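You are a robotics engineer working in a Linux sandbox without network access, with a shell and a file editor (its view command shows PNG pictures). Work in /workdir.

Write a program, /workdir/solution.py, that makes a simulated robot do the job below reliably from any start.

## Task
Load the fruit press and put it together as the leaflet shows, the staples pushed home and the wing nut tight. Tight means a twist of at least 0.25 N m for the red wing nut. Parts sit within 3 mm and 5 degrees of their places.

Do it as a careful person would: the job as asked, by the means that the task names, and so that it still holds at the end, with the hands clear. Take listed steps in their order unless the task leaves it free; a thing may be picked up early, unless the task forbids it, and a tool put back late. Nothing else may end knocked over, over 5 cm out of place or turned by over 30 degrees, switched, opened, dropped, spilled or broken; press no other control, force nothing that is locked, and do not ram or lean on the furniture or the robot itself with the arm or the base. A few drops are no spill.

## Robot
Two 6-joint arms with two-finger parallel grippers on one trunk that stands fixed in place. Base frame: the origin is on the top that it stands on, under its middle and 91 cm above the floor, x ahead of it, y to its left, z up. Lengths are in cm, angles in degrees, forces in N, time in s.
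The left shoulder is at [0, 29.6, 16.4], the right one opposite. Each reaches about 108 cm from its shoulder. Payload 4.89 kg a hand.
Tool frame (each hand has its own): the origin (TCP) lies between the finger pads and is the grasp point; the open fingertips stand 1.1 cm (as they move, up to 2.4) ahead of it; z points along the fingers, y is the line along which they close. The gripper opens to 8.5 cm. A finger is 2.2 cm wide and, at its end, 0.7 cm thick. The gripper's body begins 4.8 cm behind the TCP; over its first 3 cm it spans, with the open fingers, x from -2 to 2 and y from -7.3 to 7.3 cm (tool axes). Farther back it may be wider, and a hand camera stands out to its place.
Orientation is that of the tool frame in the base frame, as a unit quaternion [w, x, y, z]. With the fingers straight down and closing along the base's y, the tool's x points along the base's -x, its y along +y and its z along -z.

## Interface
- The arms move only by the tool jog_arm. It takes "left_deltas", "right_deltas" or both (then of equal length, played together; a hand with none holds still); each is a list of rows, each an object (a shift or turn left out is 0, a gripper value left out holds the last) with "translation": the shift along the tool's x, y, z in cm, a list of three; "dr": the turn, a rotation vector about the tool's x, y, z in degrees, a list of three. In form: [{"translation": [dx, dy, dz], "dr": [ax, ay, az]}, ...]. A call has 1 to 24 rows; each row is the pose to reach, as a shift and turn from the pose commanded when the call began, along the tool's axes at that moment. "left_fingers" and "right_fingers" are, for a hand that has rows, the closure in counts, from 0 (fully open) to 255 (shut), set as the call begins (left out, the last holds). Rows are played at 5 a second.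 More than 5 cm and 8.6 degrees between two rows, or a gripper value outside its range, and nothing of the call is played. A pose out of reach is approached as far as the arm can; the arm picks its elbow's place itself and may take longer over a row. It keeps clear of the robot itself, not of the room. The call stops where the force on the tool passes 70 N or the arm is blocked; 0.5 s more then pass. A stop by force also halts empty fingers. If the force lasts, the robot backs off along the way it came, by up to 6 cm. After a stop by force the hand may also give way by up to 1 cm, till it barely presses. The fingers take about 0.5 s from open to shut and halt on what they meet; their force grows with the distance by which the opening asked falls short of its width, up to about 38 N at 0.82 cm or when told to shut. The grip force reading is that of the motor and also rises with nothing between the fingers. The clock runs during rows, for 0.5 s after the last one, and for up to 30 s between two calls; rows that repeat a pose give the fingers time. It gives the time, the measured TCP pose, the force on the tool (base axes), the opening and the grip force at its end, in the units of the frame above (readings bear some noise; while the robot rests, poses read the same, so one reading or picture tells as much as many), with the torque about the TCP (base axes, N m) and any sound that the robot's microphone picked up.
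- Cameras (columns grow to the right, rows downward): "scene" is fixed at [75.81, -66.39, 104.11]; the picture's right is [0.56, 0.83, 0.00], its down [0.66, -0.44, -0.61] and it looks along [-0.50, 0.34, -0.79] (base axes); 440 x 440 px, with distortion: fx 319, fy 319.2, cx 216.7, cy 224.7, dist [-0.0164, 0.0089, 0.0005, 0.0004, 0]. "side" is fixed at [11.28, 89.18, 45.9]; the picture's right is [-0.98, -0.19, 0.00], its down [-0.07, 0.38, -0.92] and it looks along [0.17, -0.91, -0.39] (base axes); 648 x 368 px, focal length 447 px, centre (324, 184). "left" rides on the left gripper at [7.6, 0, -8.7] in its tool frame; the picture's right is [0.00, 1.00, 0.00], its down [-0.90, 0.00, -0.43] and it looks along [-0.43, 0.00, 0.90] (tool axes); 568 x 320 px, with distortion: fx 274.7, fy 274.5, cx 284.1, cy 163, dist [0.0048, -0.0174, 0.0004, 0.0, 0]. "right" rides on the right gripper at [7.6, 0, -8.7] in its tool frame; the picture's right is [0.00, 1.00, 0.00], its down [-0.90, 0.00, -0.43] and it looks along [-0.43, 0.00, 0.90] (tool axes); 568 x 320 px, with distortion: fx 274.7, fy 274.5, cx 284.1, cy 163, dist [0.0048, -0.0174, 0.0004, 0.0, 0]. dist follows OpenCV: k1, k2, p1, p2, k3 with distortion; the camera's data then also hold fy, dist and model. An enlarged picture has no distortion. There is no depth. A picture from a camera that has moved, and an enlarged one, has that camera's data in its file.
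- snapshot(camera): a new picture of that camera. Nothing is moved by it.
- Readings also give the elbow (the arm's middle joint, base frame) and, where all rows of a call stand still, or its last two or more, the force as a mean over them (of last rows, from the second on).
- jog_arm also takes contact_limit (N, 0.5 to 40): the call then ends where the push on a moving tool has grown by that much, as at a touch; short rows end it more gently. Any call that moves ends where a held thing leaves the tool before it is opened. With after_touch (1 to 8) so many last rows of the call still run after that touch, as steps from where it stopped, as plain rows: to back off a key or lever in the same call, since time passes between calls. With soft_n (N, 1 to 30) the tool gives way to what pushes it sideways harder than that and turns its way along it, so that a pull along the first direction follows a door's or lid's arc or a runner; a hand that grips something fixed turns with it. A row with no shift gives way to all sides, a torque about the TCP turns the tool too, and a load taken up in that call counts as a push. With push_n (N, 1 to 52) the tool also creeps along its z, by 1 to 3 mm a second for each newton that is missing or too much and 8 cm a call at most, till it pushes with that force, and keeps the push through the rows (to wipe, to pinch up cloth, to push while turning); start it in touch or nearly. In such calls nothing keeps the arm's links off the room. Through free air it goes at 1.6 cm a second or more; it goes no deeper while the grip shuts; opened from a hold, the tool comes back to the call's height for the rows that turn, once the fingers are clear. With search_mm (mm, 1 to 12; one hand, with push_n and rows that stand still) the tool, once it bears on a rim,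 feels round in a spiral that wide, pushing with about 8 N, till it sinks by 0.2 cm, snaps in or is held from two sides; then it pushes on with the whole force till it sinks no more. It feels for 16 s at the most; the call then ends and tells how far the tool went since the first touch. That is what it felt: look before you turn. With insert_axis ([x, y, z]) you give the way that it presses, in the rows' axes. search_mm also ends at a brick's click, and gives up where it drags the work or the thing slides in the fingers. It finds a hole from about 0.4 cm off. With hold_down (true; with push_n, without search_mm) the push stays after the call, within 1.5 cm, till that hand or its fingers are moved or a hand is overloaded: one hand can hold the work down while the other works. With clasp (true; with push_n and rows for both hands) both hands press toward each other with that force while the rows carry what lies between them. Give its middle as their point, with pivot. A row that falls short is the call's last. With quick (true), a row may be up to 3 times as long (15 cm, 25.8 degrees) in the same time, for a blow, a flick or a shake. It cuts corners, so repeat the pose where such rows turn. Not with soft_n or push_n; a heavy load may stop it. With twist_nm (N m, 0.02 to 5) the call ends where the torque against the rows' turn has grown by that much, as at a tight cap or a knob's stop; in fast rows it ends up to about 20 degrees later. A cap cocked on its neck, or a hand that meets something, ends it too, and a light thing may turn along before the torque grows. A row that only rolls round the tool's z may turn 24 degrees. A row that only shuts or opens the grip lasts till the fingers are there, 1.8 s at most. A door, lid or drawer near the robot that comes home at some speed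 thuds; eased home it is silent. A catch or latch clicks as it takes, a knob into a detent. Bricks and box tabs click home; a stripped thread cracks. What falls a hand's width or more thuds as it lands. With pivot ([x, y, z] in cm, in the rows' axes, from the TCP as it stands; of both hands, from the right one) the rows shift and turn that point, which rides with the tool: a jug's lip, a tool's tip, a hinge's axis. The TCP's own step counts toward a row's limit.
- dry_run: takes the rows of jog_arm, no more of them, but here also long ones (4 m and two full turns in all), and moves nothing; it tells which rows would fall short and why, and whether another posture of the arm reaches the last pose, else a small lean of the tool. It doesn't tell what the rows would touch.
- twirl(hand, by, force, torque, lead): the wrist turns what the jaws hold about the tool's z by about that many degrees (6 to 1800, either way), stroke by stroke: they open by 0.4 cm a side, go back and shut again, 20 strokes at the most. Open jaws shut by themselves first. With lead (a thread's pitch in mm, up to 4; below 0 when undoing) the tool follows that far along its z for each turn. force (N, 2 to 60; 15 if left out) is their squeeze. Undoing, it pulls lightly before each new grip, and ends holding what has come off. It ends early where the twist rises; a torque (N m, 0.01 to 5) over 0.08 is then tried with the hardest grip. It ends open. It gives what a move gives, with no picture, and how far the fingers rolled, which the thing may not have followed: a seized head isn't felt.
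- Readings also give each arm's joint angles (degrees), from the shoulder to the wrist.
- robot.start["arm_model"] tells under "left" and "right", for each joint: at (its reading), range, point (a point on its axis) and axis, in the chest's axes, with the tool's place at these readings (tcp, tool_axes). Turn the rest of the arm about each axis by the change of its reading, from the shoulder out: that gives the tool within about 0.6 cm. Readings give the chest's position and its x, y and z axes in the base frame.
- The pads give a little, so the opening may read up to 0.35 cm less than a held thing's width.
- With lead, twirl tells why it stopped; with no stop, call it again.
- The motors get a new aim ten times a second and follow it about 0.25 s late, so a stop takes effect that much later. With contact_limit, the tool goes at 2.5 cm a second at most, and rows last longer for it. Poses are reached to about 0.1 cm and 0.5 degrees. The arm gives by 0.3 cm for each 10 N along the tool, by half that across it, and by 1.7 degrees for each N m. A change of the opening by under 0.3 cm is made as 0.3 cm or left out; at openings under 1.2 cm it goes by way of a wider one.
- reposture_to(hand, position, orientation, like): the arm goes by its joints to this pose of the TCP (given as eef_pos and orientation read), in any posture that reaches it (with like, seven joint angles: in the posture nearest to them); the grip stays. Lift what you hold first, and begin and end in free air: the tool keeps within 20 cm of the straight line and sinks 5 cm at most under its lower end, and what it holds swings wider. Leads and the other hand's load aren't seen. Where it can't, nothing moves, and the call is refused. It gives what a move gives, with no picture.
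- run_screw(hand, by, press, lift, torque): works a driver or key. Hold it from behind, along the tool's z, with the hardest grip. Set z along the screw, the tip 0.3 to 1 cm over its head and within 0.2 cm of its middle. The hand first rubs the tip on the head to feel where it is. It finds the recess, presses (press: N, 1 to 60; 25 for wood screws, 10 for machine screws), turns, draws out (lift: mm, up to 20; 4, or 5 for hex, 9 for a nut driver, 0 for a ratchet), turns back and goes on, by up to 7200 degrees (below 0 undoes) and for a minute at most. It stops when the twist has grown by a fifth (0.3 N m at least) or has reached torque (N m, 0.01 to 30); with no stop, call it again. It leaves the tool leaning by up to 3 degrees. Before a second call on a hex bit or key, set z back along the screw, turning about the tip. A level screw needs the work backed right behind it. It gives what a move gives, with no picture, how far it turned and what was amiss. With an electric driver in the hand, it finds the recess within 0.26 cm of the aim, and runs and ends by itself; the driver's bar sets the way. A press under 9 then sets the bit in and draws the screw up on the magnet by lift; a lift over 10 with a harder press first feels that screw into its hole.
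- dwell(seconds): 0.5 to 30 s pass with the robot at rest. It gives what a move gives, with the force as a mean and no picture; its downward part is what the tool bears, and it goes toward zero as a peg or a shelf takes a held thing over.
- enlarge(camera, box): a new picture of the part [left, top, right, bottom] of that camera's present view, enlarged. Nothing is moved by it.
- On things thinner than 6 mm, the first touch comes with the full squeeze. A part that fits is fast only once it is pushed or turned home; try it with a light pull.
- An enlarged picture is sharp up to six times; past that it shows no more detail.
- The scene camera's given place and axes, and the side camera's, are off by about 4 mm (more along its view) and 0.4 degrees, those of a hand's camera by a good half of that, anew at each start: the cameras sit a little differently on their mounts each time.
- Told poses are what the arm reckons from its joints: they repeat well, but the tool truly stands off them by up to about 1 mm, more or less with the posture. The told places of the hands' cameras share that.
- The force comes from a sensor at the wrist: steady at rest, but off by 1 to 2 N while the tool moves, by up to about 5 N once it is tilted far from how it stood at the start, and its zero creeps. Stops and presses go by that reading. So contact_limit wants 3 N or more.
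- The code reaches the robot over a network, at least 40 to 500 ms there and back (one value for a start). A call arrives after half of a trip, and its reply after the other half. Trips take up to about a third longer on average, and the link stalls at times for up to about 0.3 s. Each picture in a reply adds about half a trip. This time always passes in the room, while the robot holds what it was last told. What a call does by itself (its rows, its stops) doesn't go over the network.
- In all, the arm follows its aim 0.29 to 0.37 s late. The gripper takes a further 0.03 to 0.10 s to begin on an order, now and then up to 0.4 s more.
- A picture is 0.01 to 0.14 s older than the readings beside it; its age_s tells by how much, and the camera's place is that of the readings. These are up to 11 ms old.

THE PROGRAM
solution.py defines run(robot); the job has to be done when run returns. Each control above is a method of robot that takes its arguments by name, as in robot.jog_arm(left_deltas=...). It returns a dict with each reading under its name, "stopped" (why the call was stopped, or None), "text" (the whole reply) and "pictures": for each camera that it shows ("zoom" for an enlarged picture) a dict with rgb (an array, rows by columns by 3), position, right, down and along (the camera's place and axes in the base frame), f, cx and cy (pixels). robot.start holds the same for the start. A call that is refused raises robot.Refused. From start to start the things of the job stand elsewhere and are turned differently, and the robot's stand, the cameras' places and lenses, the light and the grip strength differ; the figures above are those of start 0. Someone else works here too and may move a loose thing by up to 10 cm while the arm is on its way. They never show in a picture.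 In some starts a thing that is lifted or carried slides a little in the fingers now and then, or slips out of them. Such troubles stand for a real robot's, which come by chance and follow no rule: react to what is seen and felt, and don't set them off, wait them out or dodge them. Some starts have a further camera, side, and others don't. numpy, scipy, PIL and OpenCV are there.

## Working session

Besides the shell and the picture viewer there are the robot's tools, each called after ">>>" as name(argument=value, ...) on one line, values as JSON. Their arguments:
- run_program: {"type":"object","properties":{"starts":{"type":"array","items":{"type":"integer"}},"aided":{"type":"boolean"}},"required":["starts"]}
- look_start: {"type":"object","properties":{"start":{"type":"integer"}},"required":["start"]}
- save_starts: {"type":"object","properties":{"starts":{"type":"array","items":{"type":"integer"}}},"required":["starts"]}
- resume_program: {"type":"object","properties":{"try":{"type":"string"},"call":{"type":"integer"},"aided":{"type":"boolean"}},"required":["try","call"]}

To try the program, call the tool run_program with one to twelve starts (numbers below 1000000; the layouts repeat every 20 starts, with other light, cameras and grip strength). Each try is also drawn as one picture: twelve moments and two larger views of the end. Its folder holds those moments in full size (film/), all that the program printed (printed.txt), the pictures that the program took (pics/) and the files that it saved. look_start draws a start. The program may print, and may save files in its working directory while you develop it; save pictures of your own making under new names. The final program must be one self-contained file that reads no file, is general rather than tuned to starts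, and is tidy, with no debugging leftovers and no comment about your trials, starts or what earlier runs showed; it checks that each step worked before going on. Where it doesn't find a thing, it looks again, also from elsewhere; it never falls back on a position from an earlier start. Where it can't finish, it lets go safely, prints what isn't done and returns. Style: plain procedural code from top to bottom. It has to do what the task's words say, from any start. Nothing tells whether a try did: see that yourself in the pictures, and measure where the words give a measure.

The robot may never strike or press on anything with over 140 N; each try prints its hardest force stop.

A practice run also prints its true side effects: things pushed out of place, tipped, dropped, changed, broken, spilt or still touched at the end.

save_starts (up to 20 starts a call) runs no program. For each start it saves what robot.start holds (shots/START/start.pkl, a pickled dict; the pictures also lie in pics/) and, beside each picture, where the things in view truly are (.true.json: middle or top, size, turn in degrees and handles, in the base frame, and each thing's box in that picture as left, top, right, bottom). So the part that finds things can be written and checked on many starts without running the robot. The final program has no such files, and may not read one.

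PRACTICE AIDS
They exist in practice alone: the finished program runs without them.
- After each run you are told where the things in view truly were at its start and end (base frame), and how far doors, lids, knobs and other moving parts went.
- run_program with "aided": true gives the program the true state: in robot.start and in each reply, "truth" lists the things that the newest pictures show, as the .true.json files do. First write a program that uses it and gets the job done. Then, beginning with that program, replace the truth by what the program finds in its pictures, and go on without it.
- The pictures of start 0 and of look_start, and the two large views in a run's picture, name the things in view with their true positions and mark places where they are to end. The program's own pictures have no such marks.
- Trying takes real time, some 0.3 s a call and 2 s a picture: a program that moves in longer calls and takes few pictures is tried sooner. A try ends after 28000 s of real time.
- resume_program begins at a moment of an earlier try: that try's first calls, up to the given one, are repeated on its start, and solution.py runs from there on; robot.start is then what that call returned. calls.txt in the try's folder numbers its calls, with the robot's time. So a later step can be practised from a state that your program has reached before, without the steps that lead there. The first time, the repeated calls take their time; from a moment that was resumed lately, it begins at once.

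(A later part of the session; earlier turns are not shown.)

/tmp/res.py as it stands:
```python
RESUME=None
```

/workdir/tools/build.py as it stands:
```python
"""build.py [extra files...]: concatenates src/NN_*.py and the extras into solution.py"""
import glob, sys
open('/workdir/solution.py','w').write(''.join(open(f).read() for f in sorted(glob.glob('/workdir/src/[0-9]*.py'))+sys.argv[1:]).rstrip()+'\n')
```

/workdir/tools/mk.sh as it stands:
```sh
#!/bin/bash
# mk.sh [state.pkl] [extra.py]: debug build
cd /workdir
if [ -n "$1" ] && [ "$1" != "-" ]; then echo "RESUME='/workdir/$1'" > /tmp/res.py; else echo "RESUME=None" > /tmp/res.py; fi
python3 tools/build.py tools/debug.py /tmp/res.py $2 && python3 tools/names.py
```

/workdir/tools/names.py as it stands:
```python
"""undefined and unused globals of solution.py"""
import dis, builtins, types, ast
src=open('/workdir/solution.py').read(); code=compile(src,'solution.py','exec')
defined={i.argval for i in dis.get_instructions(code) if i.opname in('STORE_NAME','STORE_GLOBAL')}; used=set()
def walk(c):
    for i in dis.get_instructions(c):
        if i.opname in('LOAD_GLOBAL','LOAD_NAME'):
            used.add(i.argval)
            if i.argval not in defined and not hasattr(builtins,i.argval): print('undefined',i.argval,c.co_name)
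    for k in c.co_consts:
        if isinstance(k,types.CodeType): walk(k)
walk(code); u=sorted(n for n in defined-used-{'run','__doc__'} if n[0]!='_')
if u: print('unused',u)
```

```bash
cd /workdir; cat src/70_handling.py
```

```text
# ---------------------------------------------------------------- taking and setting down

IN_HAND = np.array([0.3, 0.05, 0.3, 0.7, 2, 0.7])
SLID = np.array([1, 0.3, 1, 5, 12, 6])
NUDGED = np.array([1, 1, 0.001, 0.01, 0.01, 0.1])
ANCHOR = np.array([0.2, 0.2, 0.1, 0.001, 0.001, 0.001])

# How far a seated part may seem off: sideways, in height, in its turn and in its lean. The spindle centres the last three.
LIMITS = {'bag': (0.22, 0.3, 3, 3.5), 'half': (0.24, 0.24, 3, 2), 'staple': (0.28, 0.3, 4.3, 6), 'moon': (0.24, 0.3, 3.5, 3),
          'block': (0.22, 0.3, 3, 6), 'plate': (0.5, 0.3, 90, 4), 'washer': (0.5, 0.35, 90, 7), 'nut': (0.5, 0.35, 90, 6)}
# What the task allows; it has to do where a kind has given trouble more than once.
TOLERANCE = (0.3, 0.3, 5, 5)
TROUBLES = []


def holds(hand):
    return hand in HELD and gap_now(hand) > max(0.2, HELD[hand]['grasp']['width'] - 0.8)


def held_name(hand):
    if not holds(hand):
        raise Trouble('the %s has slipped out' % HELD[hand]['name'])
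    return HELD[hand]['name']


def tool_for(hand, pose):
    return pose @ inv(HELD[hand]['pose'])


def slid_fit(hand, views):
    """The best fit of a held thing that may have slid or swung far in the fingers, which only takes it downward."""
    name, axes, pads = HELD[hand]['name'], tool_pose(hand)[:3, :3], moved(tool_pose(hand), (0, 0, 1))
    pose, blockers, middle = THINGS[name]['pose'], solids_but(name), shape_of(name)['middle']
    turns = [(0, angle, 0) for angle in range(-90, 91, 10)] + [(x, 0, z) for x, z in arc(10, count=4)]
    starts = [shift(z=-sunk) @ turned_about(pose, pads, axes @ vector) for vector in turns for sunk in (0, 0.8)]
    starts += [shift(*axes @ (x, 0, z)) @ pose for x, z in arc(1.2, count=6)]
    fits = [fitted(shape_of(name), start, views, blockers, SLID, SPANS, axes) for start in starts
            if moved(start, middle)[2] < middle_of(name)[2] + 0.4]
    fits = [fit for fit in fits if moved(fit[0], middle)[2] < middle_of(name)[2] + 0.6]
    return best_fit(name, views, [max(fits, key=lambda fit: fit[1])[0] if fits else pose], SLID, SPANS[2:], axes)


def measure_held(hand, views):
    """Finds how the thing sits in the fingers."""
    name, tool = held_name(hand), tool_pose(hand)
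    pose, pads = THINGS[name]['pose'], moved(tool, (0, 0, 1))
    starts, slack = [pose] + [turned_about(pose, pads, angle * tool[:3, 1]) for angle in (-8, 8, -18, 18)], IN_HAND
    if THINGS[name]['kind'] == 'half':
        starts, slack = starts + [pose @ turn(z=yaw) for yaw in (-4, 4, -8, 8)], IN_HAND * (1.5, 3, 1.5, 3, 1.5, 4)
    pose, score = best_fit(name, views, starts, slack, SPANS, tool[:3, :3])
    starts = [pose] + [shift(*tool[:3, :3] @ (x, 0, z)) @ pose for x, z in arc(0.5, count=6)]
    pose, score = best_fit(name, views, starts, slack, SPANS[2:], tool[:3, :3])
    if score < GOOD + 0.08:
        slid, better = slid_fit(hand, views)
        if better > max(1.08 * score, FAIR):
            pose, score = slid, better
    if score < 0.8 * FAIR:
        raise Trouble('the %s is not to be seen in the fingers' % name)
    THINGS[name]['pose'], HELD[hand]['pose'] = pose, inv(tool) @ pose


def look_at_held(robot, hand):
    measure_held(hand, [picture(robot, hand, points_of(held_name(hand)), 2.5)])


def glance_at_held(robot, hand):
    """Like look_at_held, where the step has to go on even if the thing doesn't show well."""
    try:
        look_at_held(robot, hand)
    except Trouble as trouble:
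        print(trouble)


def ease(robot, hand, goal, what, limit=8):
    """Moves straight and slowly to a pose that should be reached without a touch."""
    if glide(robot, hand, goal, 1.0, contact_limit=limit):
        raise Trouble('the %s hand was stopped %s' % (hand, what))


def touch_down(robot, hand, goal, past=0.0, limit=5):
    """Lowers the tool to the goal, or that much past it, unless it bears on something; gives how far above the goal it ends."""
    near = shift(z=0.7) @ goal
    if tool_pose(hand)[2, 3] < near[2, 3] + 0.3 or not glide(robot, hand, near, 0.4, contact_limit=limit):
        glide(robot, hand, shift(z=-past) @ goal, 0.11, contact_limit=limit)
    return tool_pose(hand)[2, 3] - goal[2, 3]


def close_on(robot, hand, name, grasp, origin):
    """Shuts the fingers on a thing; opens them again unless they meet it as they should."""
    thing = THINGS[name]
    miss = abs(set_fingers(robot, hand, 0) - grasp['width'])
    if miss > (0.11 if thing['kind'] == 'block' else 0.6):
        set_fingers(robot, hand, grasp['opening'])
        if miss < 0.3:
            thing.update(pose=thing['pose'] @ TWINS['block'][0], felt=True)
            raise Setback('the %s lies on another side than it seemed' % name)
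        raise Trouble('the fingers did not close on the %s as they should' % name)
    HELD[hand] = {'name': name, 'grasp': grasp, 'pose': inv(tool_pose(hand)) @ thing['pose'], 'origin': origin}


def approach(robot, name, move):
    """Brings the hand above a thing; tells whether the arm can go on from there to take and lift it."""
    hand, grasp, thing = move['hand'], move['grasp'], THINGS[name]
    tool = thing['pose'] @ grasp['pose']
    park(robot, OTHER[hand], move['parking'])
    lift = [pose @ grasp['pose'] for pose in way_up(thing['kind'], thing['pose'], move['slant'])]
    return (arrives(robot, hand, way_in(tool)[0], grasp['opening'])
            and in_reach(robot, hand, [way_in(tool)[1], tool @ shift(z=-2), tool @ shift(z=0.3), *lift]))


def grip(robot, name, move, views):
    """Takes hold of a thing from above it, and sees how the fingers have it."""
    hand, grasp, thing = move['hand'], move['grasp'], THINGS[name]
    READING['tried'].append((thing['kind'], grasp['number']))
    view = picture(robot, hand, points_of(name))
    if best_fit(name, [view], [thing['pose']], 0.1 * LOOSE, SPANS[2:])[1] < 0.5 * thing['score']:
        READING['tried'].pop()
        raise Trouble('the %s has been moved' % name)
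    thing['pose'] = best_fit(name, views + [view], [thing['pose']], spans=SPANS[3:])[0]
    tool = thing['pose'] @ grasp['pose']
    ease(robot, hand, way_in(tool)[1], 'above the ' + name)
    ease(robot, hand, tool, 'on its way to the ' + name)
    close_on(robot, hand, name, grasp, thing['pose'])
    try:
        look_at_held(robot, hand)
    except Trouble:
        del HELD[hand]
        set_fingers(robot, hand, grasp['opening'])
        raise


def hand_over(robot, hand, goals, waiting):
    """Passes the held thing to the other hand in mid-air; gives the move by which that hand brings it to one of the goals."""
    name, taker, held = held_name(hand), OTHER[hand], HELD[hand]
    move = plan_passing(name, hand, {**held['grasp'], 'pose': inv(held['pose'])}, goals, waiting)
    if not move:
        raise Setback('the other hand cannot take the %s over' % name)
    grasp, thing = move['grasp'], THINGS[name]
    travel(robot, hand, tool_for(hand, move['meeting']))
    look_at_held(robot, hand)
    travel(robot, taker, thing['pose'] @ grasp['pose'] @ shift(z=-PASSING), grasp['opening'])
    views = [picture(robot, which, points_of(held_name(hand))) for which in (hand, taker)]
    measure_held(hand, views)
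    thing['pose'] = pose = best_fit(name, views[1:], [thing['pose']], 0.04 * LOOSE, SPANS[2:])[0]
    leaving = taker
    try:
        ease(robot, taker, pose @ grasp['pose'], 'on its way to the ' + name)
        close_on(robot, taker, name, grasp, held['origin'])
        HELD[taker]['pose'], leaving = inv(tool_pose(taker)) @ pose, hand
        del HELD[hand]
        set_fingers(robot, hand, release_gap(held['grasp']) + 0.3)
    finally:
        glide(robot, leaving, tool_pose(leaving) @ shift(z=-PASSING), 1.5)
    look_at_held(robot, taker)
    park(robot, hand, move['parking'])
    return move


def raise_held(robot, hand, slant=0):
    """Lifts the held thing clear of all around it."""
    name = held_name(hand)
    kind, pose, height = THINGS[name]['kind'], THINGS[name]['pose'], HOVER if over_press(name) else 11
    THINGS[name].pop('seat', None)
    if points_of(name)[:, 2].min() < height - 0.5:
        way = way_up(kind, pose, slant)
        for step, limit in ((way[0], 25), (way[1], 25), (lifted(pose, kind, HOVER) if height == HOVER else way[-1], 15)):
            ease(robot, hand, tool_for(hand, step), 'lifting the ' + name, limit)


def let_go(robot, hand):
    """Opens the fingers a little and draws them back."""
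    gap = release_gap(HELD[hand]['grasp'])
    held_name(hand)
    del HELD[hand]
    set_fingers(robot, hand, gap)
    withdraw(robot, hand)


def withdraw(robot, hand):
    high, back = way_in(tool_pose(hand))
    play(robot, hand, line(tool_pose(hand), back, 1.0) + line(back, high, 2.0) + [high])


def set_down(robot, hand, goal):
    """Leaves the held thing on the table or a board."""
    name = held_name(hand)
    travel(robot, hand, tool_for(hand, lifted(goal, THINGS[name]['kind'], 11)))
    glance_at_held(robot, hand)
    held_name(hand)
    touch_down(robot, hand, tool_for(hand, goal), 0.3)
    let_go(robot, hand)


# ---------------------------------------------------------------- seating parts on the press

def on_press(name):
    return inv(THINGS['pan']['pose']) @ THINGS[name]['pose']


def over_press(name):
    return norm(points_of(name)[:, :2] - THINGS['pan']['pose'][:2, 3], axis=1).min() < PAN_RADIUS - 0.5


def seated(kind):
    return [name for name, thing in THINGS.items() if thing['kind'] == kind and thing.get('seat') is not None]


def misfit(name, seat):
    """How far a part is from a seat: sideways, in height, in its turn and in its lean."""
    kind, pose, middle = THINGS[name]['kind'], on_press(name), shape_of(name)['middle']
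    vector = min((rotation_vector(pose @ inv(seat @ like)) for like in likes_of(kind)), key=norm)
    way = moved(pose, middle) - moved(seat, middle)
    return np.array([norm(way[:2]), abs(way[2]), abs(vector[2]), norm(vector[:2])])


def sits_well(name, seat, share=1.0):
    """Whether a part is as near to a seat as it should be; with a share, that much nearer sideways and in its turn."""
    kind = THINGS[name]['kind']
    limits = np.maximum(LIMITS[kind], TOLERANCE if TROUBLES.count(kind) > 1 else 0)
    return (misfit(name, seat) < limits * (share, 1, share, 1)).all()


def aim_for(kind, place):
    """Where exactly to bring a part: staples and half-moon boards go by how the basket stands."""
    halves = [on_press(name) for name in seated('half')]
    if kind == 'staple':
        lugs = np.vstack([moved(half, [(-LUG_X, LUG_Y, LUG_TOP), (LUG_X, LUG_Y, LUG_TOP)]) for half in halves])
        first, second = lugs[lugs[:, 0] * place[0, 3] > 0]
        yaw = wrapped(np.degrees(np.arctan2(*(second - first)[1::-1])) - 90, 180)
        return shift(*(first + second)[:2] / 2, place[2, 3]) @ turn(z=0.6 * yaw) @ frame(place[:3, :3])
    if kind == 'moon':
        half = max(halves, key=lambda half: half[1, 1] * place[1, 1])
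        return shift(half[0, 3], 0.5 * half[1, 3]) @ place
    return place


def watch(robot, hand, name, places):
    """Brings the other hand's camera to where it sees a part at these places in the press frame; gives the hands that watch."""
    poses = [THINGS['pan']['pose'] @ place for place in places]
    tools = [tool_for(hand, pose) for pose in poses]
    ways = [joints_for(hand, tool) for tool in tools + [way_in(tools[-1])[0]]]
    if any(joints is None for joints in ways):
        raise Trouble('the %s arm cannot bring the %s to its seat as it holds it' % (hand, name))
    hiding = solids_but(name) + solids_of([(gripper_shape(gap_now(hand)), tools[1])])
    points = np.vstack([moved(pose, shape_of(name)['edges'][:, :3]) for pose in poses[:2]])
    came = take_viewpoint(robot, OTHER[hand], points, 34, [(tools[1] @ CAMERA)[:3, 3]], 58, hiding, ways)
    return [hand, OTHER[hand]] if came else [hand]


def anchors_in(views):
    """Measures the press anew, as the first view shows it; gives for each camera the shift that makes it see the press just there."""
    press = joined(SHAPES['pan'], *[placed(on_press(name), SHAPES['half']) for name in seated('half')])
    pose, score = best_fit('pan', views, [THINGS['pan']['pose']], NUDGED, shape=press)
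    if score < 0.6 * FAIR:
        raise Trouble('the pan is not where it was seen')
    starts = [pose] + [shift(*xy) @ pose for xy in arc(0.2, count=4)]
    fits = [best_fit('pan', [view], starts, ANCHOR, SPANS[2:], shape=press)[0] for view in views]
    set_pan(shift(*(fits[0] - pose)[:2, 3]) @ pose)
    return {view['hand']: THINGS['pan']['pose'] @ inv(fit) for view, fit in zip(views, fits)}


def sight_pan(robot, hands):
    """Looks at the press with these hands' cameras, and gives their anchors. The basket may shift until it is locked."""
    views = [picture(robot, hand, points_of('pan'), 0.7) for hand in hands]
    anchors = anchors_in(views)
    views = [{**view, 'told': anchors[view['hand']] @ view['told']} for view in views]
    for name in seated('half') if not seated('moon') else []:
        THINGS[name]['pose'] = best_fit(name, views, [THINGS[name]['pose']], 0.1 * LOOSE, SPANS[3:])[0]
    return anchors


def anchored_views(robot, anchors, name):
    views = [picture(robot, hand, points_of(name)) for hand in anchors]
    return [{**view, 'told': anchors[view['hand']] @ view['told']} for view in views]


def bring_to_seat(robot, hand, place):
    """Carries the held part over its seat and lowers it there; gives the hands whose cameras watch."""
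    name = held_name(hand)
    kind = THINGS[name]['kind']
    outward = unit(moved(place, shape_of(name)['middle']) * (1, 1, 0)) * (kind in ('bag', 'half', 'moon', 'block'))
    aside = shift(*0.5 * outward + (0, 0, TASK[kind][1])) @ place
    high = lifted(aside, kind, HOVER)

    def tool_at(pose):
        return tool_for(hand, THINGS['pan']['pose'] @ pose)

    def measure():
        measure_held(hand, anchored_views(robot, anchors, held_name(hand)))

    travel(robot, hand, tool_at(high))
    hands = watch(robot, hand, held_name(hand), [high, aside, place])
    anchors = sight_pan(robot, hands)
    measure()
    if hand_room(tool_at(place), gap_now(hand) + 0.4, obstacles(name)) < -0.05:
        raise Setback('the %s has turned too far in the fingers' % name)
    glide(robot, hand, tool_at(high))
    ease(robot, hand, tool_at(aside), 'lowering the ' + name)
    anchors = sight_pan(robot, hands)
    measure()
    for offset in [(0, 0), (0, 0), *arc(0.15, count=4)]:
        aim = aim_for(kind, place)
        way = [shift(*offset) @ aim @ step for step in entry(kind, inv(HELD[hand]['pose']))] or [shift(*offset, TASK[kind][1]) @ aim]
        ease(robot, hand, tool_at(way[0]), 'over the seat of the ' + name)
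        rows = [pose for a, b in zip(way, way[1:]) for pose in line(tool_at(a), tool_at(b), 0.25, 2)]
        if not play(robot, hand, rows, contact_limit=6):
            left = touch_down(robot, hand, tool_at(aim if rows or kind in ('bag', 'block') else shift(*offset) @ aim))
            if kind == 'nut' and left < 1.6:
                return hands
            if kind == 'staple' and push_staple(robot, hand, tool_at(aim)):
                slide(robot, hand, tool_at(frame(place[:3, :3], on_press(name)[:3, 3])))
                return hands
            measure()
            if kind not in ('nut', 'staple') and sits_well(name, aim, 0.7):
                if kind == 'half':
                    slide(robot, hand, tool_at(aim))
                return hands
        glide(robot, hand, shift(z=max(tool_at(way[0])[2, 3] - tool_pose(hand)[2, 3], 0.3)) @ tool_pose(hand), 0.7)
        measure()
    raise Trouble('the %s does not go down to its seat' % name)


def slide(robot, hand, goal):
    """Sets the held part right on its seat, without lifting it."""
    goal = shift(z=tool_pose(hand)[2, 3] - goal[2, 3]) @ goal
    play(robot, hand, line(tool_pose(hand), goal, 0.1, 1.5) + [goal], contact_limit=6)


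def push_staple(robot, hand, goal):
    """Pushes the held staple into the lugs, feeling for their holes if it bears on them; tells whether it went home."""
    if tool_pose(hand)[2, 3] > goal[2, 3] + PIN_LENGTH - 0.3:
        play(robot, hand, [tool_pose(hand)] * 3, push_n=10, search_mm=3, insert_axis=(-tool_pose(hand)[2, :3]).tolist())
        held_name(hand)
    if tool_pose(hand)[2, 3] < goal[2, 3] + PIN_LENGTH - 0.3:
        glide(robot, hand, shift(z=goal[2, 3] - 0.7 - tool_pose(hand)[2, 3]) @ tool_pose(hand), 0.12, contact_limit=12)
    return tool_pose(hand)[2, 3] < goal[2, 3] + 0.25


def check_seat(robot, anchors, name):
    """Measures a part that lies on the press, and notes it as seated if it sits well."""
    thing, seats = THINGS[name], TASK[THINGS[name]['kind']][0]
    thing['seat'] = None
    pose, score = searched_fit(name, anchored_views(robot, anchors, name), thing['pose'])
    if score < FAIR:
        raise Setback('the %s is not to be seen on its seat' % name)
    thing.update(pose=pose, score=score)
    seat = min(range(len(seats)), key=lambda seat: misfit(name, seats[seat])[0])
    if not sits_well(name, seats[seat]):
        raise Setback('the %s does not sit well' % name)
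    thing['seat'] = seat


def check_afresh(robot, name):
    """Like check_seat, from viewpoints that are chosen for it."""
    hands = []
    for hand in SIDE:
        eyes = [(tool_pose(other) @ CAMERA)[:3, 3] for other in hands]
        hands += [hand] * take_viewpoint(robot, hand, points_of(name), 32, eyes, 45, solids_but(name))
    check_seat(robot, sight_pan(robot, hands), name)
```

```bash
cd /workdir; cat src/80_job.py
```

```text
# ---------------------------------------------------------------- the wing nut

TIGHT = 0.25


def turning_room(hand, tool):
    """How far the wrist can turn clockwise from this pose."""
    joints = joints_for(hand, tool)
    return -1.0 if joints is None or abs(joints[5]) > 168 else 168 - SIDE[hand] * joints[5]


def roll(robot, hand, angle, step, **options):
    """Turns the tool about its own axis; clockwise, seen from above, for an angle over 0."""
    count = int(np.ceil(abs(angle) / step))
    return play(robot, hand, [tool_pose(hand) @ turn(z=angle * (i + 1) / count) for i in range(count)], **options)


def twist_now(robot, hand):
    return noted(robot.dwell(seconds=0.5))[hand + '_torque'][2]


def on_spindle(name):
    return norm(on_press(name)[:2, 3]) < 0.3 and tilt_of(on_press(name)) < 6 and on_press(name)[2, 3] < SPINDLE_TOP - 0.2


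def regrip_nut(robot, hand):
    """Lets go of the nut, turns the wrist back above its wings and takes it again; gives the twist that the free hand reads."""
    name, held = held_name(hand), HELD.pop(hand)
    set_fingers(robot, hand, held['grasp']['width'] + 0.7)
    glide(robot, hand, shift(z=3.2) @ tool_pose(hand), 1.6)
    pose, score = best_fit(name, [picture(robot, hand, points_of(name))], [THINGS[name]['pose'] @ turn(z=yaw) for yaw in (0, 12, -12)],
                           np.array([0.02, 0.02, 0.05, 0.01, 0.01, 20]))
    if score < 0.8 * FAIR:
        raise Trouble('the nut does not stand on the spindle as it was left')
    THINGS[name]['pose'] = shift(*THINGS['pan']['pose'][:2, 3], pose[2, 3]) @ turn(z=yaw_of(pose))
    upright = [grasp for grasp in GRASPS['nut'] if grasp['pose'][2, 2] < -0.99]
    grasp = max(upright, key=lambda grasp: turning_room(hand, THINGS[name]['pose'] @ grasp['pose']))
    tool = THINGS[name]['pose'] @ grasp['pose']
    roll(robot, hand, turning_room(hand, tool_pose(hand)) - turning_room(hand, tool), 22)
    glide(robot, hand, shift(z=2.8) @ tool)
    ease(robot, hand, tool, 'on its way to the nut')
    free_twist = twist_now(robot, hand)
    set_fingers(robot, hand, 0)
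    HELD[hand] = {**held, 'grasp': grasp, 'pose': inv(tool_pose(hand)) @ THINGS[name]['pose']}
    return free_twist


def screw_down(robot, hand):
    """Runs the nut down the spindle stroke by stroke, and tightens it in small steps."""
    name, free_twist, twists = held_name(hand), twist_now(robot, hand), []
    THINGS[name]['seat'] = None
    for _ in range(18):
        stopped = roll(robot, hand, turning_room(hand, tool_pose(hand)), 8, push_n=5, twist_nm=0.15)
        while stopped and turning_room(hand, tool_pose(hand)) > 4 and on_press(held_name(hand))[2, 3] < 17.6:
            twists.append(twist_now(robot, hand) - free_twist)
            if twists[-1] > 1.6 * TIGHT or (np.array(twists) > 1.1 * TIGHT).sum() > 16:
                return
            roll(robot, hand, 2, 0.7)
        free_twist = regrip_nut(robot, hand)
    raise Trouble('the nut does not come tight')


# ---------------------------------------------------------------- the job

def take(robot, name, goals, by_detour):
    """Takes hold of a thing in a way that leads to one of the goals; gives that move, and whether it is only a detour."""
    views = examine(robot, name)
    grasps = takeable(name, THINGS[name]['pose'])
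    READING['barred'].clear()
    for _ in range(24):
        move = plan_move(name, THINGS[name]['pose'], grasps, goals)
        detour = not move and by_detour and plan_detour(name, grasps, goals)
        move = move or detour or plan_handover(name, grasps, goals)
        if not move:
            break
        if approach(robot, name, move):
            grip(robot, name, move, views)
            return move, bool(detour)
        READING['barred'].append((move['hand'], move['grasp']['number']))
    raise Trouble('there is no way to take the %s' % name)


def install(robot, name):
    """Brings one part to a free seat of its kind."""
    kind = THINGS[name]['kind']
    taken = [THINGS[other]['seat'] for other in seated(kind)]
    places = [seat @ like for number, seat in enumerate(TASK[kind][0]) if number not in taken for like in likes_of(kind)]
    goals = [THINGS['pan']['pose'] @ place for place in places]
    for by_detour in (True, True, False):
        move, detour = take(robot, name, goals, by_detour)
        if not detour:
            break
        raise_held(robot, move['hand'], move['slant'])
        glance_at_held(robot, move['hand'])
        set_down(robot, move['hand'], move['goal'])
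    hands = [move['hand']]
    if kind != 'nut' or not on_spindle(name):
        raise_held(robot, move['hand'], move['slant'])
        look_at_held(robot, move['hand'])
        if move['goal'] is None:
            move = hand_over(robot, move['hand'], goals, move['parking'])
        hands = bring_to_seat(robot, move['hand'], next(place for place, goal in zip(places, goals) if goal is move['goal']))
    if kind == 'nut':
        screw_down(robot, move['hand'])
    let_go(robot, move['hand'])
    THINGS[name]['seat'] = None
    try:
        check_seat(robot, sight_pan(robot, hands), name)
    except Setback:
        check_afresh(robot, name)
    READING['tried'].clear()


def put_aside(robot, hand):
    """Leaves the held thing where it was taken or at a free spot; the nut stays on the spindle."""
    name = held_name(hand)
    if THINGS[name]['kind'] == 'nut' and on_spindle(name):
        THINGS[name]['seat'] = None
        return let_go(robot, hand)
    raise_held(robot, hand)
    glance_at_held(robot, hand)
    origin, holding = HELD[hand]['origin'], {**HELD[hand]['grasp'], 'pose': inv(HELD[hand]['pose']), 'merit': 0}
    choices = [[origin]] if norm(origin[:2, 3] - THINGS['pan']['pose'][:2, 3]) > PAN_RADIUS else []
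    choices += [*standing(name), *standing(name, [frame(THINGS[name]['pose'][:3, :3])])]
    for goals in [[shift(z=rise) @ goal for goal in goals] for rise in (0, 1.5, 4) for goals in choices]:
        for _, grasp, goal in placings(name, [holding], goals):
            parking, room = room_to_place(name, goal, hand, grasp)
            if room > 0.2:
                park(robot, OTHER[hand], parking)
                return set_down(robot, hand, goal)
    raise Trouble('there is no place to put the %s down' % name)


def note_fall(name):
    """Expects a thing that has slipped out to lie below where it was."""
    thing, others = THINGS[name], obstacles(name)
    while points_of(name)[:, 2].min() > 0.2 and distance_between(shape_of(name), thing['pose'], others) > -0.1:
        thing['pose'] = shift(z=-0.2) @ thing['pose']
    thing.pop('felt', None)
    if over_press(name):
        thing['seat'] = None


def free_hands(robot):
    """Puts aside what is still held and takes both hands up and out."""
    for hand in list(HELD):
        if holds(hand):
            put_aside(robot, hand)
        else:
            note_fall(HELD.pop(hand)['name'])
    for hand in SIDE:
        if hand_room(tool_pose(hand), gap_now(hand), obstacles() + [(LOW_AIR, np.eye(4))]) < 1.5:
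            set_fingers(robot, hand, min(gap_now(hand) + 0.6, OPEN))
            withdraw(robot, hand)


def next_kind():
    return next((kind for kind, (seats, _) in TASK.items() if len(seated(kind)) < len(seats)), None)


def check_top(robot):
    """Measures again the parts that were seated last."""
    for name in next((seated(kind) for kind in list(TASK)[-2::-1] if seated(kind)), []):
        check_afresh(robot, name)


def build(robot):
    """Works through the leaflet, until all is seated or one kind of part has given too much trouble."""
    stale = True
    while next_kind() and TROUBLES.count(next_kind()) < 9:
        kind = next_kind()
        try:
            free_hands(robot)
            if stale:
                survey(robot, len(TROUBLES))
                stale = False
                check_top(robot)
            loose = [name for name, thing in THINGS.items() if thing['kind'] == kind and name not in seated(kind)]
            loose = [name for name in loose if 'seat' in THINGS[name]] or sorted(loose, key=lambda name: -THINGS[name]['score'])
            if not loose:
                raise Trouble('a %s is not to be seen' % kind)
            install(robot, loose[TROUBLES.count(kind) // 2 % len(loose)])
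        except (Trouble, robot.Refused) as trouble:
            print(trouble)
            TROUBLES.append(kind)
            stale = stale or not isinstance(trouble, Setback)


def stand_back(robot):
    """Lets go of what is still held, in the end right below where it is, and takes both arms away from the work."""
    for attempt in range(4):
        try:
            for hand in [hand for hand in HELD if attempt > 1 and holds(hand)]:
                touch_down(robot, hand, shift(z=-points_of(held_name(hand))[:, 2].min()) @ tool_pose(hand))
                let_go(robot, hand)
            free_hands(robot)
            for hand in sorted(SIDE, key=lambda hand: -tool_pose(hand)[2, 3]):
                park(robot, hand)
            return
        except (Trouble, robot.Refused) as trouble:
            print(trouble)


def run(robot):
    begin(robot)
    build(robot)
    stand_back(robot)
    undone = [kind for kind, (seats, _) in TASK.items() if len(seated(kind)) < len(seats)]
    print('not done: ' + ', '.join(undone) if undone else 'the press is put together')
```

```bash
cd /workdir; tools/mk.sh -; free -m; df -h /workdir | tail -1; du -sh runs
```

```text
               total        used        free      shared  buff/cache   available
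Mem:            3984         356        3534          13         337        3628
Swap:              0           0           0
/dev/vda        252G  6.7G   75G   9% /
5.2G	runs
```

>>> run_program(starts=[44,70,40,33,52,28,42,43], aided=true)

```text
start 44: the program ran to its end; ended at 1922 s after 938 calls; force stops 0; side effects: none; picture: runs/020_start44/film.png
truly, at the start (base frame, cm): fruit press pan middle [36.5, -2.3, 9.5], turned -85.0 degrees; press basket half middle [51.9, 35.2, 4.3], turned 126.0 degrees; basket staple middle [23.1, 31.9, 4.0], turned -83.0 degrees; apple pulp bag middle [54.5, -34.3, 2.6], turned 76.0 degrees; half moon board middle [15.0, -7.3, 1.4], turned -47.0 degrees; pressing block middle [15.7, 32.8, 1.9], turned 44.0 degrees; press basket half middle [32.7, 28.5, 5.5], turned -83.0 degrees; basket staple middle [22.5, 36.8, 4.0], turned -83.0 degrees; apple pulp bag middle [32.6, -23.6, 3.8], turned -64.0 degrees; half moon board middle [15.2, -24.2, 2.0], turned 158.0 degrees; pressing block middle [30.7, 45.2, 1.1], turned 103.0 degrees; pressure plate middle [44.4, -20.8, 2.4], turned -84.0 degrees; brass thrust washer middle [32.3, -40.8, 2.2], turned -91.0 degrees; red wing nut middle [32.5, -34.0, 2.7], turned -1.0 degrees; fruit press leaflet middle [64.3, 2.3, 13.3], turned -90.0 degrees; dark press board middle [34.0, -30.4, 1.6], turned -91.0 degrees
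truly, at the end (base frame, cm): fruit press pan middle [36.5, -2.3, 9.5], turned -85.0 degrees; press basket half middle [41.4, -1.8, 8.3], turned -85.0 degrees; basket staple middle [37.1, 6.1, 11.7], turned 95.0 degrees; apple pulp bag middle [34.4, -2.5, 6.6], turned 94.0 degrees; half moon board middle [34.3, -2.3, 10.6], turned 94.0 degrees; pressing block middle [37.9, -4.5, 13.2], turned 95.0 degrees; press basket half middle [34.2, -2.4, 8.3], turned 95.0 degrees; basket staple middle [38.5, -10.2, 11.7], turned 94.0 degrees; apple pulp bag middle [41.1, -1.9, 6.6], turned -85.0 degrees; half moon board middle [41.1, -1.8, 10.6], turned -85.0 degrees; pressing block middle [37.6, 0.2, 13.2], turned -85.0 degrees; pressure plate middle [37.8, -2.1, 15.6], turned -173.0 degrees; brass thrust washer middle [37.7, -2.2, 17.0], turned -179.0 degrees; red wing nut middle [37.8, -2.2, 18.7], turned -111.0 degrees
truly, parts that move: island near top drawer slides from 0 (shut) to 482 (open) mm: 0 at the start, 0 to 0 on the way, 0 at the end
[136] the bag 2 has turned too far in the fingers
[505] the block 1 lies on another side than it seemed
[739] the right hand was stopped lifting the nut
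[938] the press is put together

start 70: the program ran to its end; ended at 2305 s after 955 calls; force stops 0; side effects: fpress moon1 on the floor; picture: runs/020_start70/film.png
truly, at the start (base frame, cm): fruit press pan middle [32.5, -1.7, 9.5], turned -92.0 degrees; press basket half middle [43.7, 33.5, 5.5], turned -81.0 degrees; basket staple middle [23.6, 34.7, 4.0], turned -81.0 degrees; apple pulp bag middle [44.7, -20.6, 3.8], turned -77.0 degrees; half moon board middle [33.3, -22.9, 2.6], turned -50.0 degrees; pressing block middle [32.5, 48.4, 1.1], turned 18.0 degrees; press basket half middle [33.3, 31.8, 5.5], turned -81.0 degrees; basket staple middle [22.8, 39.6, 4.0], turned -81.0 degrees; apple pulp bag middle [16.2, -20.7, 2.6], turned -153.0 degrees; half moon board middle [23.1, -41.1, 2.6], turned -114.0 degrees; pressing block middle [41.9, 20.1, 2.4], turned 89.0 degrees; pressure plate middle [42.7, -47.7, 1.9], turned -175.0 degrees; brass thrust washer middle [34.4, -41.8, 2.2], turned -91.0 degrees; red wing nut middle [34.5, -35.0, 2.7], turned -1.0 degrees; fruit press leaflet middle [63.0, -1.5, 13.3], turned -90.0 degrees; dark press board middle [36.0, -31.4, 1.6], turned -91.0 degrees
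truly, at the end (base frame, cm): fruit press pan middle [32.5, -1.7, 9.5], turned -92.0 degrees; press basket half middle [30.1, -1.6, 8.3], turned 88.0 degrees; basket staple middle [34.0, 6.4, 11.7], turned -92.0 degrees; apple pulp bag middle [30.4, -1.6, 6.6], turned 88.0 degrees; half moon board middle [30.3, -1.6, 10.6], turned 88.0 degrees; pressing block middle [32.5, 48.4, 1.1], turned 18.0 degrees; press basket half middle [37.3, -1.9, 8.3], turned -92.0 degrees; basket staple middle [33.3, -9.9, 11.7], turned -93.0 degrees; apple pulp bag middle [37.1, -1.9, 6.6], turned -93.0 degrees; half moon board middle [58.7, 113.1, -89.6], turned -139.0 degrees; pressing block middle [41.9, 20.1, 2.4], turned 89.0 degrees; pressure plate middle [42.7, -47.7, 1.9], turned -175.0 degrees; brass thrust washer middle [34.4, -41.8, 2.2], turned -91.0 degrees; red wing nut middle [34.5, -35.0, 2.7], turned -1.0 degrees
[125] the left hand was stopped lifting the bag 2
[519] the fingers did not close on the moon 2 as they should
[524] the moon 2 has slipped out
[617] the fingers did not close on the moon 2 as they should
[719] the fingers did not close on the moon 2 as they should
[733] stopped in row 5 (left hand): the held thing left the tool; the commanded pose is now the measured one
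[785] there is no way to take the moon 2
[843] the moon 2 is not where it was seen
[897] there is no way to take the moon 2
[951] the moon 2 is not where it was seen
[955] not done: moon, block, plate, washer, nut

start 40: the program ran to its end; ended at 1616 s after 872 calls; force stops 0; side effects: none; picture: runs/020_start40/film.png
truly, at the start (base frame, cm): fruit press pan middle [37.4, -0.8, 9.5], turned -88.0 degrees; press basket half middle [48.0, 35.0, 5.5], turned -88.0 degrees; basket staple middle [25.4, 31.3, 4.0], turned -93.0 degrees; apple pulp bag middle [36.4, -49.4, 2.6], turned -1.0 degrees; half moon board middle [18.0, -33.1, 2.2], turned -46.0 degrees; pressing block middle [37.9, 41.2, 2.0], turned 111.0 degrees; press basket half middle [34.3, 26.3, 5.5], turned -93.0 degrees; basket staple middle [25.7, 36.3, 4.0], turned -93.0 degrees; apple pulp bag middle [35.1, -20.6, 3.8], turned -112.0 degrees; half moon board middle [17.1, -9.6, 1.4], turned -68.0 degrees; pressing block middle [13.5, 15.1, 1.2], turned -93.0 degrees; pressure plate middle [23.1, -47.3, 2.0], turned -12.0 degrees; brass thrust washer middle [34.1, -42.0, 2.2], turned -89.0 degrees; red wing nut middle [34.0, -35.2, 2.7], turned 1.0 degrees; fruit press leaflet middle [62.2, -1.5, 13.3], turned -92.0 degrees; dark press board middle [35.5, -31.5, 1.6], turned -89.0 degrees
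truly, at the end (base frame, cm): fruit press pan middle [37.4, -0.8, 9.5], turned -88.0 degrees; press basket half middle [42.3, -0.7, 8.3], turned -89.0 degrees; basket staple middle [38.9, -9.0, 11.7], turned -89.0 degrees; apple pulp bag middle [42.0, -0.7, 6.6], turned -88.0 degrees; half moon board middle [42.2, -0.8, 10.6], turned -89.0 degrees; pressing block middle [38.7, -3.1, 13.2], turned -89.0 degrees; press basket half middle [35.1, -1.0, 8.3], turned 91.0 degrees; basket staple middle [38.5, 7.3, 11.7], turned 92.0 degrees; apple pulp bag middle [35.3, -0.9, 6.6], turned 91.0 degrees; half moon board middle [35.3, -1.0, 10.6], turned 92.0 degrees; pressing block middle [38.6, 1.6, 13.2], turned -89.0 degrees; pressure plate middle [38.6, -0.9, 15.6], turned -141.0 degrees; brass thrust washer middle [38.7, -0.8, 17.0], turned 172.0 degrees; red wing nut middle [38.6, -0.8, 18.7], turned -41.0 degrees
[872] the press is put together

start 33: the program ran to its end; ended at 1364 s after 769 calls; force stops 0; side effects: none; picture: runs/020_start33/film.png
truly, at the start (base frame, cm): fruit press pan middle [37.8, -1.5, 9.5], turned -84.0 degrees; press basket half middle [57.2, 36.4, 3.3], turned -18.0 degrees; basket staple middle [26.6, 33.3, 4.0], turned -89.0 degrees; apple pulp bag middle [46.8, -22.2, 3.8], turned -118.0 degrees; half moon board middle [15.3, -13.9, 1.4], turned -74.0 degrees; pressing block middle [25.5, 16.5, 2.4], turned -42.0 degrees; press basket half middle [35.8, 29.0, 5.5], turned -89.0 degrees; basket staple middle [26.5, 38.3, 4.0], turned -89.0 degrees; apple pulp bag middle [54.5, -38.5, 3.3], turned -10.0 degrees; half moon board middle [30.8, -23.9, 2.6], turned -53.0 degrees; pressing block middle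 [21.9, 47.0, 1.2], turned 91.0 degrees; pressure plate middle [16.5, -28.0, 1.2], turned -107.0 degrees; brass thrust washer middle [34.2, -40.9, 2.2], turned -93.0 degrees; red wing nut middle [34.5, -34.1, 2.7], turned -3.0 degrees; fruit press leaflet middle [63.0, -1.5, 13.3], turned -90.0 degrees; beech press board middle [36.7, 29.0, 1.9], turned -89.0 degrees
truly, at the end (base frame, cm): fruit press pan middle [37.8, -1.5, 9.5], turned -84.0 degrees; press basket half middle [42.6, -1.1, 8.3], turned -84.0 degrees; basket staple middle [39.8, -9.6, 11.7], turned -85.0 degrees; apple pulp bag middle [42.4, -1.1, 6.6], turned -84.0 degrees; half moon board middle [35.6, -1.8, 10.6], turned 96.0 degrees; pressing block middle [39.2, -3.6, 13.2], turned 96.0 degrees; press basket half middle [35.4, -1.8, 8.3], turned 96.0 degrees; basket staple middle [38.2, 6.6, 11.7], turned 95.0 degrees; apple pulp bag middle [35.6, -1.7, 6.6], turned 95.0 degrees; half moon board middle [42.4, -1.2, 10.6], turned -84.0 degrees; pressing block middle [38.8, 1.0, 13.2], turned -84.0 degrees; pressure plate middle [39.0, -1.3, 15.6], turned -161.0 degrees; brass thrust washer middle [39.0, -1.4, 17.0], turned -113.0 degrees; red wing nut middle [39.0, -1.4, 18.7], turned -120.0 degrees
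truly, parts that move: island near top drawer slides from 0 (shut) to 482 (open) mm: 0 at the start, 0 to 0 on the way, 0 at the end
[769] the press is put together

start 52: the program ran to its end; ended at 1487 s after 768 calls; force stops 0; side effects: none; picture: runs/020_start52/film.png
truly, at the start (base frame, cm): fruit press pan middle [35.0, -1.5, 9.5], turned -90.0 degrees; press basket half middle [56.4, 40.3, 3.3], turned -67.0 degrees; basket staple middle [25.4, 34.9, 4.0], turned -87.0 degrees; apple pulp bag middle [48.3, -27.3, 3.8], turned 12.0 degrees; half moon board middle [29.0, -20.6, 2.6], turned -92.0 degrees; pressing block middle [24.9, 16.3, 2.3], turned -44.0 degrees; press basket half middle [34.8, 31.0, 5.5], turned -87.0 degrees; basket staple middle [25.2, 39.9, 4.0], turned -87.0 degrees; apple pulp bag middle [33.0, -50.2, 2.6], turned 0.0 degrees; half moon board middle [22.3, -41.9, 2.6], turned -81.0 degrees; pressing block middle [17.4, 1.6, 1.2], turned -163.0 degrees; pressure plate middle [47.3, -43.1, 2.4], turned 103.0 degrees; brass thrust washer middle [33.5, -41.9, 2.2], turned -90.0 degrees; red wing nut middle [33.5, -35.1, 2.7], turned 0.0 degrees; fruit press leaflet middle [63.1, 0.7, 13.3], turned -89.0 degrees; beech press board middle [35.7, 31.0, 1.9], turned -87.0 degrees
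truly, at the end (base frame, cm): fruit press pan middle [35.0, -1.5, 9.5], turned -90.0 degrees; press basket half middle [39.8, -1.5, 8.3], turned -90.0 degrees; basket staple middle [36.2, -9.6, 11.7], turned -90.0 degrees; apple pulp bag middle [32.8, -1.5, 6.6], turned 89.0 degrees; half moon board middle [32.8, -1.6, 10.6], turned 91.0 degrees; pressing block middle [36.2, 0.8, 13.2], turned -90.0 degrees; press basket half middle [32.6, -1.6, 8.3], turned 90.0 degrees; basket staple middle [36.2, 6.6, 11.7], turned 90.0 degrees; apple pulp bag middle [39.6, -1.5, 6.6], turned -90.0 degrees; half moon board middle [39.7, -1.6, 10.6], turned -90.0 degrees; pressing block middle [36.3, -3.8, 13.2], turned 91.0 degrees; pressure plate middle [36.2, -1.5, 15.6], turned 77.0 degrees; brass thrust washer middle [36.3, -1.5, 17.0], turned -176.0 degrees; red wing nut middle [36.2, -1.5, 18.7], turned -120.0 degrees
[768] the press is put together

start 28: the program ran to its end; ended at 2660 s after 1251 calls; force stops 0; side effects: none; picture: runs/020_start28/film.png
truly, at the start (base frame, cm): fruit press pan middle [37.0, -0.5, 9.5], turned -89.0 degrees; press basket half middle [53.8, 25.5, 5.3], turned -180.0 degrees; basket staple middle [24.6, 32.4, 4.0], turned -92.0 degrees; apple pulp bag middle [45.4, -24.5, 3.8], turned -90.0 degrees; half moon board middle [30.0, -23.0, 2.6], turned -137.0 degrees; pressing block middle [14.2, 7.7, 1.2], turned 1.0 degrees; press basket half middle [33.6, 27.6, 5.5], turned -92.0 degrees; basket staple middle [24.8, 37.4, 4.0], turned -92.0 degrees; apple pulp bag middle [22.2, -43.7, 3.8], turned -20.0 degrees; half moon board middle [14.2, -20.0, 1.4], turned 106.0 degrees; pressing block middle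 [17.4, 21.2, 2.0], turned -123.0 degrees; pressure plate middle [46.3, -37.0, 2.4], turned -80.0 degrees; brass thrust washer middle [33.5, -41.9, 2.2], turned -90.0 degrees; red wing nut middle [33.5, -35.1, 2.7], turned 0.0 degrees; fruit press leaflet middle [62.0, -0.1, 13.3], turned -88.0 degrees; dark press board middle [35.0, -31.5, 1.6], turned -90.0 degrees
truly, at the end (base frame, cm): fruit press pan middle [37.0, -0.5, 9.5], turned -89.0 degrees; press basket half middle [34.7, -0.6, 8.3], turned 91.0 degrees; basket staple middle [38.1, 7.8, 11.7], turned 92.0 degrees; apple pulp bag middle [34.9, -0.6, 6.6], turned 91.0 degrees; half moon board middle [34.8, -0.5, 10.6], turned 91.0 degrees; pressing block middle [38.3, 1.9, 13.2], turned -89.0 degrees; press basket half middle [41.9, -0.4, 8.3], turned -89.0 degrees; basket staple middle [38.5, -8.6, 11.7], turned 91.0 degrees; half moon board middle [41.7, -0.3, 10.6], turned -89.0 degrees; pressing block middle [38.3, -2.9, 13.2], turned -89.0 degrees; pressure plate middle [46.3, -37.0, 2.4], turned -80.0 degrees; brass thrust washer middle [33.5, -41.9, 2.2], turned -90.0 degrees; red wing nut middle [33.5, -35.1, 2.7], turned 0.0 degrees
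[200] the half 1 has been moved
[485] the fingers did not close on the moon 1 as they should
[598] there is no way to take the moon 2
[793] there is no way to take the plate
[851] there is no way to take the plate
[906] there is no way to take the plate
[967] there is no way to take the plate
[1029] there is no way to take the plate
[1082] there is no way to take the plate
[1141] there is no way to take the plate
[1195] there is no way to take the plate
[1250] there is no way to take the plate
[1251] not done: plate, washer, nut

start 42: the program ran to its end; ended at 1431 s after 790 calls; force stops 0; side effects: none; picture: runs/020_start42/film.png
truly, at the start (base frame, cm): fruit press pan middle [37.7, 2.1, 9.5], turned -92.0 degrees; press basket half middle [46.2, 43.7, 5.5], turned 98.0 degrees; basket staple middle [24.4, 39.9, 4.0], turned -88.0 degrees; apple pulp bag middle [52.6, -24.2, 3.4], turned -1.0 degrees; half moon board middle [16.8, -6.4, 1.4], turned 108.0 degrees; pressing block middle [23.3, 51.5, 2.0], turned 28.0 degrees; press basket half middle [33.6, 35.7, 5.5], turned -88.0 degrees; basket staple middle [24.3, 44.9, 4.0], turned -88.0 degrees; apple pulp bag middle [16.3, -33.7, 2.6], turned 77.0 degrees; half moon board middle [36.4, -19.0, 2.6], turned -101.0 degrees; pressing block middle [18.3, 16.4, 1.2], turned -179.0 degrees; pressure plate middle [46.6, -33.3, 2.4], turned -166.0 degrees; brass thrust washer middle [33.5, -36.9, 2.2], turned -90.0 degrees; red wing nut middle [33.5, -30.1, 2.7], turned 0.0 degrees; fruit press leaflet middle [62.0, 3.9, 13.3], turned -90.0 degrees; dark press board middle [35.0, -26.5, 1.6], turned -90.0 degrees
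truly, at the end (base frame, cm): fruit press pan middle [37.7, 2.1, 9.5], turned -92.0 degrees; press basket half middle [42.5, 2.0, 8.3], turned -91.0 degrees; basket staple middle [39.1, 10.3, 11.7], turned -92.0 degrees; apple pulp bag middle [35.6, 2.1, 6.6], turned 88.0 degrees; half moon board middle [35.4, 2.3, 10.6], turned 88.0 degrees; pressing block middle [38.9, 4.4, 13.2], turned 88.0 degrees; press basket half middle [35.3, 2.2, 8.3], turned 89.0 degrees; basket staple middle [38.7, -6.0, 11.7], turned -93.0 degrees; apple pulp bag middle [42.3, 2.0, 6.6], turned -91.0 degrees; half moon board middle [42.4, 2.1, 10.6], turned -92.0 degrees; pressing block middle [38.9, -0.2, 13.2], turned -92.0 degrees; pressure plate middle [39.0, 2.2, 15.6], turned 73.0 degrees; brass thrust washer middle [39.0, 2.1, 17.0], turned -154.0 degrees; red wing nut middle [38.9, 2.1, 18.7], turned 20.0 degrees
truly, parts that move: island near top drawer slides from 0 (shut) to 482 (open) mm: 0 at the start, 0 to 0 on the way, 0 at the end
[790] the press is put together

start 43: the program ran to its end; ended at 1657 s after 803 calls; force stops 0; side effects: none; picture: runs/020_start43/film.png
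truly, at the start (base frame, cm): fruit press pan middle [37.2, -0.9, 9.5], turned -91.0 degrees; press basket half middle [47.8, 29.2, 5.1], turned -32.0 degrees; basket staple middle [24.0, 32.1, 4.0], turned -90.0 degrees; apple pulp bag middle [35.0, -16.0, 3.5], turned -173.0 degrees; half moon board middle [42.1, -49.7, 1.4], turned -171.0 degrees; pressing block middle [26.7, 45.6, 1.2], turned -57.0 degrees; press basket half middle [33.0, 27.6, 5.5], turned -90.0 degrees; basket staple middle [24.0, 37.1, 4.0], turned -90.0 degrees; apple pulp bag middle [13.8, -2.4, 2.6], turned 7.0 degrees; half moon board middle [12.4, -25.9, 1.4], turned 48.0 degrees; pressing block middle [12.8, 24.0, 1.2], turned -5.0 degrees; pressure plate middle [50.7, -38.7, 2.4], turned 159.0 degrees; brass thrust washer middle [34.3, -41.8, 2.2], turned -90.0 degrees; red wing nut middle [34.3, -35.0, 2.7], turned 0.0 degrees; fruit press leaflet middle [65.9, -1.1, 13.3], turned -90.0 degrees; beech press board middle [33.9, 27.6, 1.9], turned -90.0 degrees
truly, at the end (base frame, cm): fruit press pan middle [37.2, -0.9, 9.5], turned -91.0 degrees; press basket half middle [42.0, -1.0, 8.3], turned -92.0 degrees; basket staple middle [38.2, -9.1, 11.7], turned -92.0 degrees; apple pulp bag middle [41.7, -1.0, 6.6], turned -91.0 degrees; half moon board middle [35.0, -0.9, 10.6], turned 89.0 degrees; pressing block middle [38.7, 1.4, 13.2], turned -91.0 degrees; press basket half middle [34.8, -0.8, 8.3], turned 88.0 degrees; basket staple middle [38.6, 7.2, 11.7], turned 88.0 degrees; apple pulp bag middle [35.1, -0.8, 6.6], turned 90.0 degrees; half moon board middle [41.8, -1.0, 10.6], turned -91.0 degrees; pressing block middle [38.6, -3.1, 13.2], turned 90.0 degrees;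 pressure plate middle [38.5, -0.9, 15.6], turned -167.0 degrees; brass thrust washer middle [38.5, -0.8, 17.0], turned 164.0 degrees; red wing nut middle [38.4, -0.9, 18.7], turned -120.0 degrees
[803] the press is put together
```

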